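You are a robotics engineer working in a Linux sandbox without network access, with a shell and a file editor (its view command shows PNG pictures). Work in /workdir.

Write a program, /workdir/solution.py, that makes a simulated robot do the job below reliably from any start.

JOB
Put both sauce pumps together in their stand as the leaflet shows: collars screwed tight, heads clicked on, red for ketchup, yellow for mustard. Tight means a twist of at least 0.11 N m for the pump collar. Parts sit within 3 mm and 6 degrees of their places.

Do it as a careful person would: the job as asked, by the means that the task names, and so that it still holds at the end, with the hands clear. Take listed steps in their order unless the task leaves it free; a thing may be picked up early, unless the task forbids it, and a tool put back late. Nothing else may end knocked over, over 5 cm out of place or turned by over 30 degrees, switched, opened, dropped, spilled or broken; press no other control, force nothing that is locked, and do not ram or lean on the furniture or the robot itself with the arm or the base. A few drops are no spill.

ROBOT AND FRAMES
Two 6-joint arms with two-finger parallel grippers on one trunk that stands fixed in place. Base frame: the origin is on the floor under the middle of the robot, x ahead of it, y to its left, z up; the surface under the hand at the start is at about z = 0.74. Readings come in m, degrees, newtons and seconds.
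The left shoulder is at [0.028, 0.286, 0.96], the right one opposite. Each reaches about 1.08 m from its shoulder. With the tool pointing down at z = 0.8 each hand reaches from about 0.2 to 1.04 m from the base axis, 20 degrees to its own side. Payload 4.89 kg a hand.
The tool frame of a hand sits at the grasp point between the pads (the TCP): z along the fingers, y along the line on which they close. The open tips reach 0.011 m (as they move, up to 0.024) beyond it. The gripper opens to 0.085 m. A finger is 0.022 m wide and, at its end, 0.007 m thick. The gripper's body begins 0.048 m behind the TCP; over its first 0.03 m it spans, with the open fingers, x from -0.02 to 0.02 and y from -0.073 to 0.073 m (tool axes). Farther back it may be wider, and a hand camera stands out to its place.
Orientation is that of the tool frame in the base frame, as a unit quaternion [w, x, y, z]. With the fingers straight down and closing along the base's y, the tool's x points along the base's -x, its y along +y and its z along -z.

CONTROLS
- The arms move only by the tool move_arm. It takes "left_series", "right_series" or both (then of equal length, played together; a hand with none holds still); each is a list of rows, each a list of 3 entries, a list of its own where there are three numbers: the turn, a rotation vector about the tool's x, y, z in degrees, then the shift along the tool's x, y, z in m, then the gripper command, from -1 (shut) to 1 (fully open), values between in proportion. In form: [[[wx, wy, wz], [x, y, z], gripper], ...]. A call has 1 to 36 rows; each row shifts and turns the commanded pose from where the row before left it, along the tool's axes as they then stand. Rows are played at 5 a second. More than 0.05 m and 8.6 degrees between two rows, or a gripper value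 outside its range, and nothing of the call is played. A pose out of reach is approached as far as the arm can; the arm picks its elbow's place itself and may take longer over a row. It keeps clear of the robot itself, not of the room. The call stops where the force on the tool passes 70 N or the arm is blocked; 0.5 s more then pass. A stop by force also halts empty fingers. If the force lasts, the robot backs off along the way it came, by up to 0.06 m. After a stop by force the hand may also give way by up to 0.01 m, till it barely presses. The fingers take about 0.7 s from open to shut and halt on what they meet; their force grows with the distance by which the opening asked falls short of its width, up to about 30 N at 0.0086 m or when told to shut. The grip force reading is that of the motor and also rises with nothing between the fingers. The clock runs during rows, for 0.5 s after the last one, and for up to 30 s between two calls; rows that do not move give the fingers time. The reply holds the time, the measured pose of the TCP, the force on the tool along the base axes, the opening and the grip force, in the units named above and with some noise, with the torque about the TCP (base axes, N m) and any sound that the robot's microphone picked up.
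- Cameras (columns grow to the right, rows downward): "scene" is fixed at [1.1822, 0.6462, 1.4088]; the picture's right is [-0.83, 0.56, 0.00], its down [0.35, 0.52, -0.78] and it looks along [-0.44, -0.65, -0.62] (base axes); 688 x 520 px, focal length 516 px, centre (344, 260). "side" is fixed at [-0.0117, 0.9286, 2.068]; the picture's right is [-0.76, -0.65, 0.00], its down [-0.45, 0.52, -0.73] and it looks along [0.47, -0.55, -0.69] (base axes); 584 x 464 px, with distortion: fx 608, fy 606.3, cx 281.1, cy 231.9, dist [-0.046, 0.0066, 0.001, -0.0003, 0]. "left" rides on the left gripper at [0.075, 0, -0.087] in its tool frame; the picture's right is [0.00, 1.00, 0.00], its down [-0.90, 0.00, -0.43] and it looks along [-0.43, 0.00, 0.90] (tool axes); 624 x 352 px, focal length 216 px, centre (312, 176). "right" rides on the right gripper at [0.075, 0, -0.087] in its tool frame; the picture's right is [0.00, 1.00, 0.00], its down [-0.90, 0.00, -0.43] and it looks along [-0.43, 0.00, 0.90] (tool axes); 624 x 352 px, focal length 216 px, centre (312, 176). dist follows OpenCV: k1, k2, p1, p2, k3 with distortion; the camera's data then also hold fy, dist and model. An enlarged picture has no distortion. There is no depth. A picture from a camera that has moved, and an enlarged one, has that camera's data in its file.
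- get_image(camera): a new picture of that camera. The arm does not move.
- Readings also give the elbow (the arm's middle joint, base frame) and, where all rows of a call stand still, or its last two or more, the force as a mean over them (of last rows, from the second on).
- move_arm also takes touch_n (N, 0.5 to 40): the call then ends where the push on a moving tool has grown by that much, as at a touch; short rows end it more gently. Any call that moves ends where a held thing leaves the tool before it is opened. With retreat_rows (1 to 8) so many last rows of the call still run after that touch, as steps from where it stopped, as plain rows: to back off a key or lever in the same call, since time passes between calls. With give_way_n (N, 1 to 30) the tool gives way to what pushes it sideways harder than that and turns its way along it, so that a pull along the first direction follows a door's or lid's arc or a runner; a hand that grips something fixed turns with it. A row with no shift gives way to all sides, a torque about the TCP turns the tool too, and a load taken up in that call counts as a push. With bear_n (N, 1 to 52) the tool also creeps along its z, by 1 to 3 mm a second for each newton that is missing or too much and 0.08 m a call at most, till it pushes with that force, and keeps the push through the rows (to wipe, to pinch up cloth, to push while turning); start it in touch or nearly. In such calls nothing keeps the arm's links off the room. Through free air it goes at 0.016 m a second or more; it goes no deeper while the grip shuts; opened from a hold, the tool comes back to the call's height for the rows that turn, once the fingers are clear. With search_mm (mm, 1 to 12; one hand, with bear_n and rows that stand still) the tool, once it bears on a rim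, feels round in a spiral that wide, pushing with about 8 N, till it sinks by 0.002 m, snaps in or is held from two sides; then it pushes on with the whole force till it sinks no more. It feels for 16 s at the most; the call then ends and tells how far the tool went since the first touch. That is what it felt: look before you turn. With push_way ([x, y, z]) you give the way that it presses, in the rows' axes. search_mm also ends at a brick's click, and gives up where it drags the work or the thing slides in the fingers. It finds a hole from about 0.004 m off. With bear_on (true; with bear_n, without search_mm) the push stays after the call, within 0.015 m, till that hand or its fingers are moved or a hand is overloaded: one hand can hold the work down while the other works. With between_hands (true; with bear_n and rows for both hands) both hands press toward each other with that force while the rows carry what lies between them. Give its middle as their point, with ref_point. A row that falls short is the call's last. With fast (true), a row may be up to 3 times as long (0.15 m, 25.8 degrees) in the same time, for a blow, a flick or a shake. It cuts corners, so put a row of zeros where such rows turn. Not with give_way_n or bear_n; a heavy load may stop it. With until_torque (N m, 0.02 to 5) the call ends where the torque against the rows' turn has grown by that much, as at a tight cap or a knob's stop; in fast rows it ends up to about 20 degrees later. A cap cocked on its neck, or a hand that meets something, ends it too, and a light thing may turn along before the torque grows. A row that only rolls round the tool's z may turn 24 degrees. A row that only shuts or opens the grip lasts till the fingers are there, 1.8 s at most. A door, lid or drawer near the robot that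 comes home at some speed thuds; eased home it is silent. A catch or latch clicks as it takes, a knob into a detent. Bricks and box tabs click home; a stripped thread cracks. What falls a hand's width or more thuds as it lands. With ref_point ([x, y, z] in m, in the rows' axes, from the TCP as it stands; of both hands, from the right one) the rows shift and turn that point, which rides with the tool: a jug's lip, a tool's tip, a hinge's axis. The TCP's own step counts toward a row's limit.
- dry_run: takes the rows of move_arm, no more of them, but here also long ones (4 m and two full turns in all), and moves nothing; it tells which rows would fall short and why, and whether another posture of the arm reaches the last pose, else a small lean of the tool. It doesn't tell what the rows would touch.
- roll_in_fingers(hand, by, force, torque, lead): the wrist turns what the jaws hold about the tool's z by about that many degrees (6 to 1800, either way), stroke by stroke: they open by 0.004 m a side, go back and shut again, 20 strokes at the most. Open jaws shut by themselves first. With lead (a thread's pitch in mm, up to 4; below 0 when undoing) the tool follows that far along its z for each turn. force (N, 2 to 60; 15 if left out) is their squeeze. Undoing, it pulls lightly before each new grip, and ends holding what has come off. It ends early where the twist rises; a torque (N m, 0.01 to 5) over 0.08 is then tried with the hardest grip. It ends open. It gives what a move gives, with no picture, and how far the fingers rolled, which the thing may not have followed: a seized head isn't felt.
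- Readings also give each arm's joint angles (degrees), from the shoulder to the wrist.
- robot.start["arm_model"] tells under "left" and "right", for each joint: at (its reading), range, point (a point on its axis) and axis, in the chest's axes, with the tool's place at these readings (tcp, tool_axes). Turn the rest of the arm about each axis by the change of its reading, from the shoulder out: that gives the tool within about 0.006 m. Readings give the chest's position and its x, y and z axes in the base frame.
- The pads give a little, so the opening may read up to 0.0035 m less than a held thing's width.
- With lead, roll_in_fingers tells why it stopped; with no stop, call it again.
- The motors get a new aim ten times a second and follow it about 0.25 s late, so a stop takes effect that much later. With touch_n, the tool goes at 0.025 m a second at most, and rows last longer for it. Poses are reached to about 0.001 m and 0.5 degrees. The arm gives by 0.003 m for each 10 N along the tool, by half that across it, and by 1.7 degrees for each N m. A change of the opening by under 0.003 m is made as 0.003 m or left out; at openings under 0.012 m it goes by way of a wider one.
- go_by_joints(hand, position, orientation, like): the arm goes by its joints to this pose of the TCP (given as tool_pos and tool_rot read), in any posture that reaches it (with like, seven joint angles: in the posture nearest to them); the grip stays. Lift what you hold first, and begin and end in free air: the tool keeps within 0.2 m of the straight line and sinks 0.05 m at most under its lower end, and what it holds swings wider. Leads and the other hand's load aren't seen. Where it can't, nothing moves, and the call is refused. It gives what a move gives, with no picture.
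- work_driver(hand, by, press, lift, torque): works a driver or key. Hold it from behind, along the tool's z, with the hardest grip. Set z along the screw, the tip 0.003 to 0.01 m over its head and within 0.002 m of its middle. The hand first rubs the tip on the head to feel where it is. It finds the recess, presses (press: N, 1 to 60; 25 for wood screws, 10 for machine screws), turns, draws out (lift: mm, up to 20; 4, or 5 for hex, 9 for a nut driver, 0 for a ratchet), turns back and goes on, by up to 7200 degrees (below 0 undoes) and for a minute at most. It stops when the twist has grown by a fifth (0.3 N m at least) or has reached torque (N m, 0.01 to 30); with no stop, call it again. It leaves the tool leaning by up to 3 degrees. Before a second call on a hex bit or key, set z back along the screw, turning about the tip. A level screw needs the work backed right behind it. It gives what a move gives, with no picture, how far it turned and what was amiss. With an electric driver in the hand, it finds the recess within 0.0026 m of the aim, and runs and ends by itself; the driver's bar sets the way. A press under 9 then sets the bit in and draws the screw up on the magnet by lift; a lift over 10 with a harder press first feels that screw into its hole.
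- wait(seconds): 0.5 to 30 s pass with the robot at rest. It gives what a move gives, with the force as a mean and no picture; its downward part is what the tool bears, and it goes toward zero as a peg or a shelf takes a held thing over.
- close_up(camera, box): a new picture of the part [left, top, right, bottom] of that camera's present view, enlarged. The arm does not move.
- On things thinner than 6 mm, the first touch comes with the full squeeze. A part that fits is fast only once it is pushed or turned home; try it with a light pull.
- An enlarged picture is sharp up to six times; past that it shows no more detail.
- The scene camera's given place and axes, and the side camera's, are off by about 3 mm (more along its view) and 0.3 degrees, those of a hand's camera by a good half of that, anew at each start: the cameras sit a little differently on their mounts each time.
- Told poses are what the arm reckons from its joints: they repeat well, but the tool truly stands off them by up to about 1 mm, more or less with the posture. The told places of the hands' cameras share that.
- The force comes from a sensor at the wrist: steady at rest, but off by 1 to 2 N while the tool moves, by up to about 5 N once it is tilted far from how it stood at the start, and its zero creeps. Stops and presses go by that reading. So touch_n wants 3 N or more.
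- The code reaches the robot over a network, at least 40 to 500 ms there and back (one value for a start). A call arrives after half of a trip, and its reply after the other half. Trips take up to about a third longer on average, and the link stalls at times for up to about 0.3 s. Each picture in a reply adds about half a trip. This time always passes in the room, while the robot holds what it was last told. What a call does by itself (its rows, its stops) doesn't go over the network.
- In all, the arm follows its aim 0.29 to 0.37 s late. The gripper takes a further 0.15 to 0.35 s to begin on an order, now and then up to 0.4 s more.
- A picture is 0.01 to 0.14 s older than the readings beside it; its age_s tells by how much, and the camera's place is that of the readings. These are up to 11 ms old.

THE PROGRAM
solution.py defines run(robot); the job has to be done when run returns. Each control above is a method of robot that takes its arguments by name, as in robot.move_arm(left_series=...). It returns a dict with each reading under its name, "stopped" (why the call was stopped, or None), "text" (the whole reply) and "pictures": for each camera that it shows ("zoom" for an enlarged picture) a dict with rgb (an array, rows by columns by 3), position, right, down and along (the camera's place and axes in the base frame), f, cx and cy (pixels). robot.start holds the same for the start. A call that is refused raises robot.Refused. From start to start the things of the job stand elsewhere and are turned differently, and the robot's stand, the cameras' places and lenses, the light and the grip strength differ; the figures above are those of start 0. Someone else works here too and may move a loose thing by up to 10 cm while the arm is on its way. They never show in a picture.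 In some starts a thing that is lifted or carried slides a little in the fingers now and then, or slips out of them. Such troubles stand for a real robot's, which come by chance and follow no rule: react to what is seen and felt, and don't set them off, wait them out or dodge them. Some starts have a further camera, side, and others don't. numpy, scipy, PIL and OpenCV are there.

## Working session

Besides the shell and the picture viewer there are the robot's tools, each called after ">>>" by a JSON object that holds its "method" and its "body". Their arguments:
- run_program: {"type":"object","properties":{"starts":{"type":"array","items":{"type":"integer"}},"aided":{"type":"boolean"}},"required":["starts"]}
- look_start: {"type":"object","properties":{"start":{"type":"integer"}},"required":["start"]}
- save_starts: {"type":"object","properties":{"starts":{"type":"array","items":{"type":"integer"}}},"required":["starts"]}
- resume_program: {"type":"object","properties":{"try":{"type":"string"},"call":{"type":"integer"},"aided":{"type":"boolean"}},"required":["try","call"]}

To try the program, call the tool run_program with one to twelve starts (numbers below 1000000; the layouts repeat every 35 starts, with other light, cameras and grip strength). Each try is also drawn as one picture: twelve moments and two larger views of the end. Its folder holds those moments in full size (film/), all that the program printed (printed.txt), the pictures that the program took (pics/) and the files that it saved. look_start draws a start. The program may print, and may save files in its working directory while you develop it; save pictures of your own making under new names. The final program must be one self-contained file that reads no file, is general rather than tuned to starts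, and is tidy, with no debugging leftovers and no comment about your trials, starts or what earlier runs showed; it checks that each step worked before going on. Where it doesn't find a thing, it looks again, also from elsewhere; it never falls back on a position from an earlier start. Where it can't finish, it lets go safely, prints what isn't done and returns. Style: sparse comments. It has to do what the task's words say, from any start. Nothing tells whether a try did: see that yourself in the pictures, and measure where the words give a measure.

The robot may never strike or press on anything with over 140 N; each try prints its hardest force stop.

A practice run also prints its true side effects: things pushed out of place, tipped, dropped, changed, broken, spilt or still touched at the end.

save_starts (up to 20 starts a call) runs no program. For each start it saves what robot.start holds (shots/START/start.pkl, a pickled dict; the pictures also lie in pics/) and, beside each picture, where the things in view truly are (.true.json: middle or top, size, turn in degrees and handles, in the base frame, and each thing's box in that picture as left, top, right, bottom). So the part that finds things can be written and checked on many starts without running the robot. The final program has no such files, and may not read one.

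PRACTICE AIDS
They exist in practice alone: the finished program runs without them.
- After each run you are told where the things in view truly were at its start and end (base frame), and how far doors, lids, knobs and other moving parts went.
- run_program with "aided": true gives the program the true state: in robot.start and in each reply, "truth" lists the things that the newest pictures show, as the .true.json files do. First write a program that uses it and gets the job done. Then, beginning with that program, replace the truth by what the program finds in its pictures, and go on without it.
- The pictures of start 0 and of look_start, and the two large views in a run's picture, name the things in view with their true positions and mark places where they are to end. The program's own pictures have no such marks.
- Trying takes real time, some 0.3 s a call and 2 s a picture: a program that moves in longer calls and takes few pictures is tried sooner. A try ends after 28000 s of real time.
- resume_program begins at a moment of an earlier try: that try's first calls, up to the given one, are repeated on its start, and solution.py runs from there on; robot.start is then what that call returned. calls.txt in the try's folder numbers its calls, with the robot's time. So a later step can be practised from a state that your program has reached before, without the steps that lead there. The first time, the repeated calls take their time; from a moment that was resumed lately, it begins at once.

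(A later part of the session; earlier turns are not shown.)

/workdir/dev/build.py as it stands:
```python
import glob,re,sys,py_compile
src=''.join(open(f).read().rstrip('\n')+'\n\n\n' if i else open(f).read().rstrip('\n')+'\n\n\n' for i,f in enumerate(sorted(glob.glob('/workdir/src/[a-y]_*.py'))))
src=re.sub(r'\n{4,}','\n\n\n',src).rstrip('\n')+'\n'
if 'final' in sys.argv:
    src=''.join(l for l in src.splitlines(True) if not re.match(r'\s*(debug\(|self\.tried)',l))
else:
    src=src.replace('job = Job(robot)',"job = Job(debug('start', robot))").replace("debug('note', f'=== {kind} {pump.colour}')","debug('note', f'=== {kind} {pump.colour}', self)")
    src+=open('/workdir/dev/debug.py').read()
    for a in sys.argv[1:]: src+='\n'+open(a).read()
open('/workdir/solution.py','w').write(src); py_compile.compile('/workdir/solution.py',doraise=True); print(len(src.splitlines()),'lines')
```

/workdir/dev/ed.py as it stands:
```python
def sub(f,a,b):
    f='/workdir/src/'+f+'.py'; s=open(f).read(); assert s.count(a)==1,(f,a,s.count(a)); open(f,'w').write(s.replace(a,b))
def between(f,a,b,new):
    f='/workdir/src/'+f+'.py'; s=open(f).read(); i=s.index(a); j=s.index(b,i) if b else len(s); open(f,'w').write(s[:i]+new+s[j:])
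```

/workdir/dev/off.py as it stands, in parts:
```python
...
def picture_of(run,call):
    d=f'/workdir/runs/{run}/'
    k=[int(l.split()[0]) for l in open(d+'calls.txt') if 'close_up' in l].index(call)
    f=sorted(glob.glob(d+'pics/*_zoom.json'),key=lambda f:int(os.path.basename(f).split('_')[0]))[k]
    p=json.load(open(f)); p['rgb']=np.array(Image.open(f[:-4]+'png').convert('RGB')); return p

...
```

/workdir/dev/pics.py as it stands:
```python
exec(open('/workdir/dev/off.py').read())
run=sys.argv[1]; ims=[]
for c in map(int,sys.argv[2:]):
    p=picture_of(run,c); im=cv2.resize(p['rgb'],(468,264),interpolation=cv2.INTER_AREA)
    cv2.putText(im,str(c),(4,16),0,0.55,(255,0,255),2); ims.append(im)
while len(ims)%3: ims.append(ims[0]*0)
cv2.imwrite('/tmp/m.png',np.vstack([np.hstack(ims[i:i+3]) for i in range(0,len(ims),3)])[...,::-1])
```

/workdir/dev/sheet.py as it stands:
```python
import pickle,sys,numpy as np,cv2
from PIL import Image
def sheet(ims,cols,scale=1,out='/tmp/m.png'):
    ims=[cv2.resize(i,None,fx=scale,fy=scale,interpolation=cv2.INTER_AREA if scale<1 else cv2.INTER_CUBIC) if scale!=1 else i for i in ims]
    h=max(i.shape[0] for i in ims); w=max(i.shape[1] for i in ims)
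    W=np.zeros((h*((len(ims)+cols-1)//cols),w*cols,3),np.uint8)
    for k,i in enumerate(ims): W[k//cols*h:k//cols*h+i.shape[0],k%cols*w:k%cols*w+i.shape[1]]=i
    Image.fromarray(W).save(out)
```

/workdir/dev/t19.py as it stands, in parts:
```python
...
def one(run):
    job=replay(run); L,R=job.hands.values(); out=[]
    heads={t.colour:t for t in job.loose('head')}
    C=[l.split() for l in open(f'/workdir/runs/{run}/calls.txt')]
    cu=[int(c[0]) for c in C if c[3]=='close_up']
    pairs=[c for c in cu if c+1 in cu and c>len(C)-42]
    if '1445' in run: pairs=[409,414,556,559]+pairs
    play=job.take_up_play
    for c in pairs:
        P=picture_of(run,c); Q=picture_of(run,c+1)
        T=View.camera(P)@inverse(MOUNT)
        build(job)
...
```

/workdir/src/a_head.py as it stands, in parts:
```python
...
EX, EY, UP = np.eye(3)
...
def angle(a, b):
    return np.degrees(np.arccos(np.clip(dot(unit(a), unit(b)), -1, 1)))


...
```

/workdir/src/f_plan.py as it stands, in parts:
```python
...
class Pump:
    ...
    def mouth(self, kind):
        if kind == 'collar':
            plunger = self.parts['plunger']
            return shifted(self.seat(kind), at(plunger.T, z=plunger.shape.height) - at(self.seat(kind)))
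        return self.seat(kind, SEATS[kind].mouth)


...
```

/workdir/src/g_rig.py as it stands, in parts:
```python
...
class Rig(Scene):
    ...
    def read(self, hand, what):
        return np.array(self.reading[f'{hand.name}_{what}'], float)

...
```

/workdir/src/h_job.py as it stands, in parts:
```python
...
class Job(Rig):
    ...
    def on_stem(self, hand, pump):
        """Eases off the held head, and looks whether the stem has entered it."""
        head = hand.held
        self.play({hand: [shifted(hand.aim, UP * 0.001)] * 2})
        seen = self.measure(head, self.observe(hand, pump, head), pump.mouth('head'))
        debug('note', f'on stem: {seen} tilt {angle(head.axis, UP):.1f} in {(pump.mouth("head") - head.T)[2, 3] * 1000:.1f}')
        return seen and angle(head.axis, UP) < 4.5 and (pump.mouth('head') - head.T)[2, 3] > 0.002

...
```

```bash
cd /workdir && grep -v "twin\|landmark" runs/056_start1421/log.txt | cut -c1-170 | head -90
```

```text
  === head red
   call None cpu 1
    grasp left head at [ 734.7  345.5  758.9] tilt 0 lean 0/0 low 4.5 open 50
    #1 inspect head s0.62 seen 0.40 judged 0.45 moved [ 0.2  0.3 -0.8] 0.3d tilt 0.4 TRUE err [ 0.5  1.5 -1. ] tilt 0
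  shut 33.6 for 33.6
    #4 stem plunger s0.46 seen 0.43 moved [ 0.2 -0.6 -0. ] 0.3d tilt 1.0 TRUE err [ 1.6  1.5 -0. ] tilt 1
    #5 part head s0.45 seen 0.57 moved [ 0.1  0.2 -0. ] 1.1d tilt 1.1 TRUE err [ 1.1  2.   0.2] tilt 0
    [12 t823.3] left at [ 768.1  112.6  943. ] F [ 0.5 -0.3  2.4] gap 33.6 {'touch_n': 5} stopped in row 19 (left hand): the force on the tool changed by as muc []
  lowered: short 11.0 of depth 11.0, drop 0.0
    [13 t826.9] left at [ 769.5  111.9  935.6] F [ 4.7 -3.1 22.6] gap 33.6 {'touch_n': 24}  []
    #8 stem plunger s0.29 seen 0.24 moved [-1.7  2.7  0. ] 1.0d tilt 0.1 TRUE err [ 2.2  2.8  1. ] tilt 3
    #9 part head s0.20 seen 0.52 moved [-4.8  3.  12.9] 3.0d tilt 2.9 TRUE err [-2.8 -0.9  1.8] tilt 38
  on stem: False tilt 0.3 in 7.8
    [17 t832.0] left at [ 767.3  113.2  946.3] F [ 1.  -0.1 -0.4] gap 33.6 {}  []
    #12 stem plunger s0.20 seen 0.51 moved [-2.2  3.   0. ] 1.2d tilt 0.2 TRUE err [  3.6   2.  -22. ] tilt 3
    #13 part head s0.29 seen 0.57 moved [-2.1  2.7  6.6] 25.8d tilt 25.8 TRUE err [ 1.3  1.9 -0.7] tilt 39
    #16 stem plunger s0.44 seen 0.58 moved [-2.1  2.4  0. ] 1.3d tilt 0.3 TRUE err [ 0.2  2.3 -0. ] tilt 1
    #17 part head s0.46 seen 0.53 moved [ 0.8 -0.3 -3.5] 14.2d tilt 14.0 TRUE err [ 2.3  3.  -1. ] tilt 13
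    #20 stem plunger s0.35 seen 0.66 moved [ 0.1  0.2 -0. ] 0.4d tilt 0.6 TRUE err [ 0.2  2.8 -0. ] tilt 1
    #21 part head s0.42 seen 0.51 moved [ 0.1  0.8  0.6] 1.2d tilt 1.1 TRUE err [ 2.4  3.3 -0.5] tilt 1
    [30 t861.3] left at [ 750.4  112.1  938.1] F [ 0.6 -2.4  1.5] gap 33.6 {'touch_n': 5} stopped in row 17 (left hand): the force on the tool changed by as muc []
  lowered: short 10.6 of depth 11.0, drop 0.0
    [31 t864.9] left at [ 750.1  111.7  931.5] F [-1.  -4.9 23.6] gap 33.3 {'touch_n': 24}  []
    #24 stem plunger s0.34 seen 0.25 moved [ 0.4 -0.2  0. ] 0.0d tilt 0.6 TRUE err [ 0.1  2.3  1. ] tilt 3
    #25 part head s0.34 seen 0.48 moved [-0.7  0.4  3. ] 3.7d tilt 3.8 TRUE err [ 1.4  4.1 -1.2] tilt 14
  on stem: True tilt 3.8 in 4.0
    [36 t873.2] left at [ 719.   132.6  965.7] F [ 0.7 -2.5 -0.4] gap 46.1 {}  []
    #28 stem plunger s0.37 seen 0.12 moved [ 0.3 -1.8 -0. ] 0.5d tilt 0.1 TRUE err [ 0.8  0.6 -0. ] tilt 2
    #29 part head s0.13 seen 0.83 moved [ 0.3 12.1 -4.8] 6.9d tilt 6.9 TRUE err [ 172.3   96.1  157.3] tilt 180
  TROUBLE [43 t887.3] Missing: the head does not sit right
  #30 survey blue b 0.40; green  0.54; stand 0.40; leafle 0.47; head 0.69; jar 0.64; cover 0.53; barrel 0.35; ball 0.43; spring 0.57; plunge 0.43; collar 0.39; jar 0.70; 
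    grasp left head at [ 587.8   34.3  750.9] tilt 180 lean 0/180 low 14.0 open 46
    #31 inspect head s0.64 seen 0.60 judged 0.29 moved [ 0.6  0.6 -0.9] 0.2d tilt 179.4 TRUE err [ 2.   1.4 -0.8] tilt 180
  shut 30.7 for 30.0
  hand over at [ 640.1  -60.6 1016.9]
    #32 part head s0.41 seen 0.87 moved [ 0.1 -1.3 -1. ] 3.0d tilt 125.7 TRUE err [ 0.9  0.2 -2.4] tilt 126
  shut 32.8 for 33.6
    #35 stem plunger s0.48 seen 0.49 moved [-0.1  1.3  0. ] 0.9d tilt 0.8 TRUE err [ 0.3  0.4 -0. ] tilt 2
    #36 part head s0.49 seen 0.62 moved [-1.1 -1.8 -2. ] 0.9d tilt 0.9 TRUE err [ 0.1  0.3 -0.5] tilt 1
    #39 stem plunger s0.44 seen 0.51 moved [-0.1 -0.1 -0. ] 0.2d tilt 1.1 TRUE err [ 0.2  0.2 -0. ] tilt 2
    #40 part head s0.53 seen 0.65 moved [-0.2 -0.1 -0.4] 0.2d tilt 0.2 TRUE err [ 0.2 -0.6 -0.1] tilt 1
    [94 t1002.6] right at [ 754.5  116.7  945.6] F [-0.4 -0.2  2.4] gap 33.3 {'touch_n': 5} stopped in row 14 (right hand): the force on the tool changed by as mu []
  lowered: short 10.7 of depth 11.0, drop 0.0
    [95 t1006.2] right at [ 754.7  117.6  940.4] F [-0.5 -0.8 24.9] gap 32.8 {'touch_n': 24}  []
    #43 stem plunger s0.41 seen 0.20 moved [ 1.5  0.   0. ] 1.1d tilt 0.1 TRUE err [ 0.5  2.   1. ] tilt 2
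    #44 part head s0.49 seen 0.62 moved [ 1.9  0.5  2.4] 4.7d tilt 4.9 TRUE err [ 1.8  0.5 -0.7] tilt 7
  on stem: True tilt 4.9 in 3.0
    [99 t1010.3] right at [ 754.9  116.7  945.6] F [ 0.6  0.   1. ] gap 32.8 {}  []
    #47 stem plunger s0.49 seen 0.54 moved [-1.7 -1.8  0. ] 0.5d tilt 0.5 TRUE err [ 0.1  0.6 -0. ] tilt 1
    #48 part head s0.50 seen 0.63 moved [ 0.6 -0.7  2.6] 4.9d tilt 5.1 TRUE err [ 0.9 -0.3 -0.3] tilt 7
    #51 stem plunger s0.41 seen 0.51 moved [ 0.4  0.1  0. ] 0.3d tilt 0.7 TRUE err [ 0.3  0.8 -0. ] tilt 1
    #52 part head s0.50 seen 0.62 moved [ 0.3  0.1 -0.1] 0.6d tilt 0.2 TRUE err [ 0.1  0.6 -0.1] tilt 2
    [106 t1020.8] right at [ 758.3  110.7  940. ] F [-0.4  0.4  2.2] gap 32.8 {'touch_n': 5} stopped in row 15 (right hand): the force on the tool changed by as mu []
  lowered: short 7.9 of depth 11.0, drop 0.0
    [107 t1024.3] right at [ 759.2  110.5  930.9] F [-1.8  1.2 18.5] gap 33.3 {'touch_n': 24}  ['heard: snap']
    [109 t1029.1] right at [ 755.1   97.   977.6] F [-0.6  0.5  0.3] gap 45.6 {}  []
    #55 stem plunger s0.39 seen 0.14 moved [ 2.3  0.1 -0. ] 0.7d tilt 0.0 TRUE err [ 1.8  0.7 -0. ] tilt 1
    #56 part head s0.55 seen 0.84 moved [ 0.2 -0.2  0.4] 1.2d tilt 1.2 TRUE err [ 0.7  0.3 -0.8] tilt 1
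  seated: off [-1.5 -0.1  0.4] tilt 1.2 yaw -0.2
  === head yellow
   call 111 cpu 54
    grasp right head at [ 697.6 -203.   759.1] tilt 0 lean 0/0 low 4.5 open 50
    #57 inspect head s0.69 seen 0.41 judged 0.50 moved [ 0.1  0.8 -0.9] 0.5d tilt 0.7 TRUE err [ -31.7 -322.6 -157.6] tilt 1
  shut 33.6 for 33.6
    #60 stem plunger s0.52 seen 0.39 moved [-0.5 -0.8  0. ] 1.0d tilt 0.7 TRUE err [-0.1 -0.5 -0. ] tilt 1
    #61 part head s0.51 seen 0.65 moved [ 0.1  0.1 -0.1] 1.0d tilt 1.3 TRUE err [   1.3 -119.    24.2] tilt 1
    [123 t1067.0] right at [758.4  -7.9 939.9] F [ 0.1  0.3  2.3] gap 33.6 {'touch_n': 5} stopped in row 15 (right hand): the force on the tool changed by as mu []
  lowered: short 8.3 of depth 11.0, drop 0.0
    [124 t1069.2] right at [758.8  -7.7 937.5] F [ 0.9 -0.4  2.9] gap 33.6 {'touch_n': 8} stopped in row 7 (right hand): the force on the tool changed by as muc []
    #64 stem plunger s0.44 seen 0.15 moved [ 0.3  0.   0. ] 0.0d tilt 0.6 TRUE err [ 0.6 -0.5 -0. ] tilt 1
    #65 part head s0.53 seen 0.64 moved [ 0.1 -0.3 -0.2] 0.4d tilt 0.3 TRUE err [   2.  -119.8    4.9] tilt 0
  on stem: True tilt 0.3 in 5.2
    [132 t1083.6] right at [760.5  -8.4 949.7] F [-0.4  0.2 17.7] gap 0.0 {'touch_n': 28}  ['heard: snap']
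    [133 t1085.8] right at [760.1  -9.1 999.6] F [ 0.6  0.3  0.4] gap 0.0 {}  []
    #68 stem plunger s0.45 seen 0.11 moved [-0.2 -0.   0. ] 0.1d tilt 0.7 TRUE err [ 0.7 -0.7 -0. ] tilt 1
    #69 part head s0.47 seen 0.87 moved [-1.   0.7  0.8] 0.7d tilt 0.7 TRUE err [   1.9 -120.1   -0.2] tilt 0
  seated: off [-0.7  0.6  0.8] tilt 0.7 yaw 0.2
```

```bash
cd /workdir && export OMP_NUM_THREADS=1 && python3 - <<'EOF'
exec(open('dev/ed.py').read())
sub('h_job',"angle(head.axis, UP) < 4.5 and (pump.mouth('head') - head.T)[2, 3] > 0.002","angle(head.axis, UP) < 2.5 and (pump.mouth('head') - head.T)[2, 3] > 0.004")
EOF
cat > dev/ends.py <<'EOF'
# last close-up pair and last film frame of each run
exec(open('/workdir/dev/off.py').read())
import glob
rows=[]
for d in sorted(glob.glob(f'/workdir/runs/{sys.argv[1]}_start*')):
    run=os.path.basename(d)
    cu=[int(l.split()[0]) for l in open(d+'/calls.txt') if 'close_up' in l]
    f=cv2.imread(sorted(glob.glob(d+'/film/11_*'))[0])[...,::-1]
    hsv=cv2.cvtColor(np.ascontiguousarray(f),cv2.COLOR_RGB2HSV)
    m=((hsv[...,0]<4)|(hsv[...,0]>175))&(hsv[...,1]>170)&(hsv[...,2]>110); m[:150]=0
    ys,xs=np.nonzero(m); cy,cx=(int(np.median(ys)),int(np.median(xs))) if len(ys) else (220,300)
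    f=np.pad(f,((100,100),(100,100),(0,0))); crop=cv2.resize(f[cy+100-75:cy+100+35,cx+100-100:cx+100+50],(240,176),interpolation=cv2.INTER_CUBIC)
    im=cv2.resize(picture_of(run,cu[-1])['rgb'],(312,176),interpolation=cv2.INTER_AREA)
    t=np.ascontiguousarray(np.hstack([crop,im])); cv2.putText(t,run[-4:],(4,16),0,0.55,(255,0,255),2); rows.append(t)
while len(rows)%3: rows.append(rows[0]*0)
cv2.imwrite('/tmp/m.png',np.vstack([np.hstack(rows[i:i+3]) for i in range(0,len(rows),3)])[...,::-1])
EOF
python3 dev/build.py >/dev/null; python3 dev/ends.py 055; cp /tmp/m.png /tmp/ends.png
python3 - <<'EOF'
exec(open('/workdir/dev/off.py').read())
run='055_start1438'
cu=[int(l.split()[0]) for l in open(f'/workdir/runs/{run}/calls.txt') if 'close_up' in l]
out=[]
for c in cu:
    p=picture_of(run,c)
    if p['along'][2]<-0.85 and abs(p['position'][0]-0.81)<0.01 and min(abs(p['position'][1]-0.069),abs(p['position'][1]+0.051))<0.01: out.append(c)
print(out); open('/tmp/cs','w').write(' '.join(map(str,out)))
EOF
python3 dev/pics.py 055_start1438 $(cat /tmp/cs); python3 dev/build.py final
```

```text
[153, 170, 187, 207]
2203 lines
```

View /tmp/ends.png

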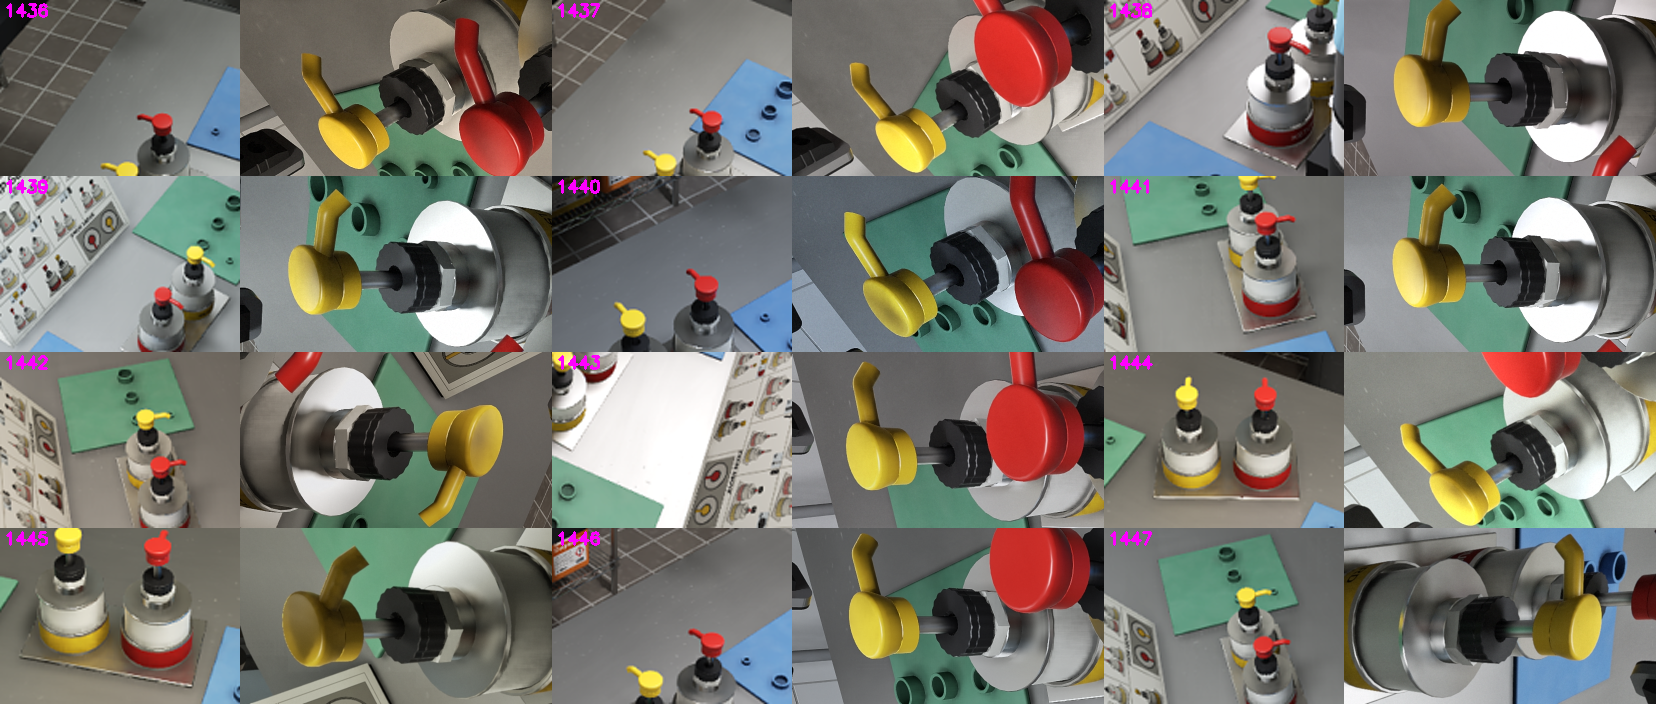

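View /tmp/m.png

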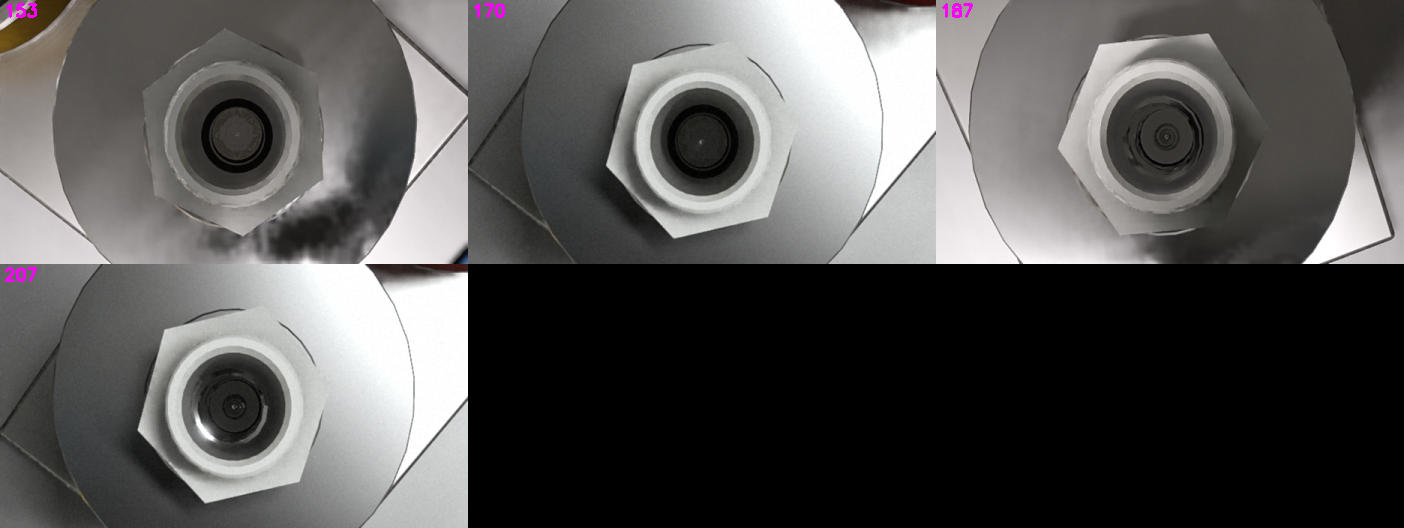

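```bash
cd /workdir && python3 dev/build.py final && python3 /tmp/lint.py; grep -c "debug\|truth" solution.py; awk 'length>120' solution.py | wc -l; cp solution.py bak/solution_057.py; cp -r src bak/src_057
```

```text
2203 lines
unused top run
undefined set()
0
0
```

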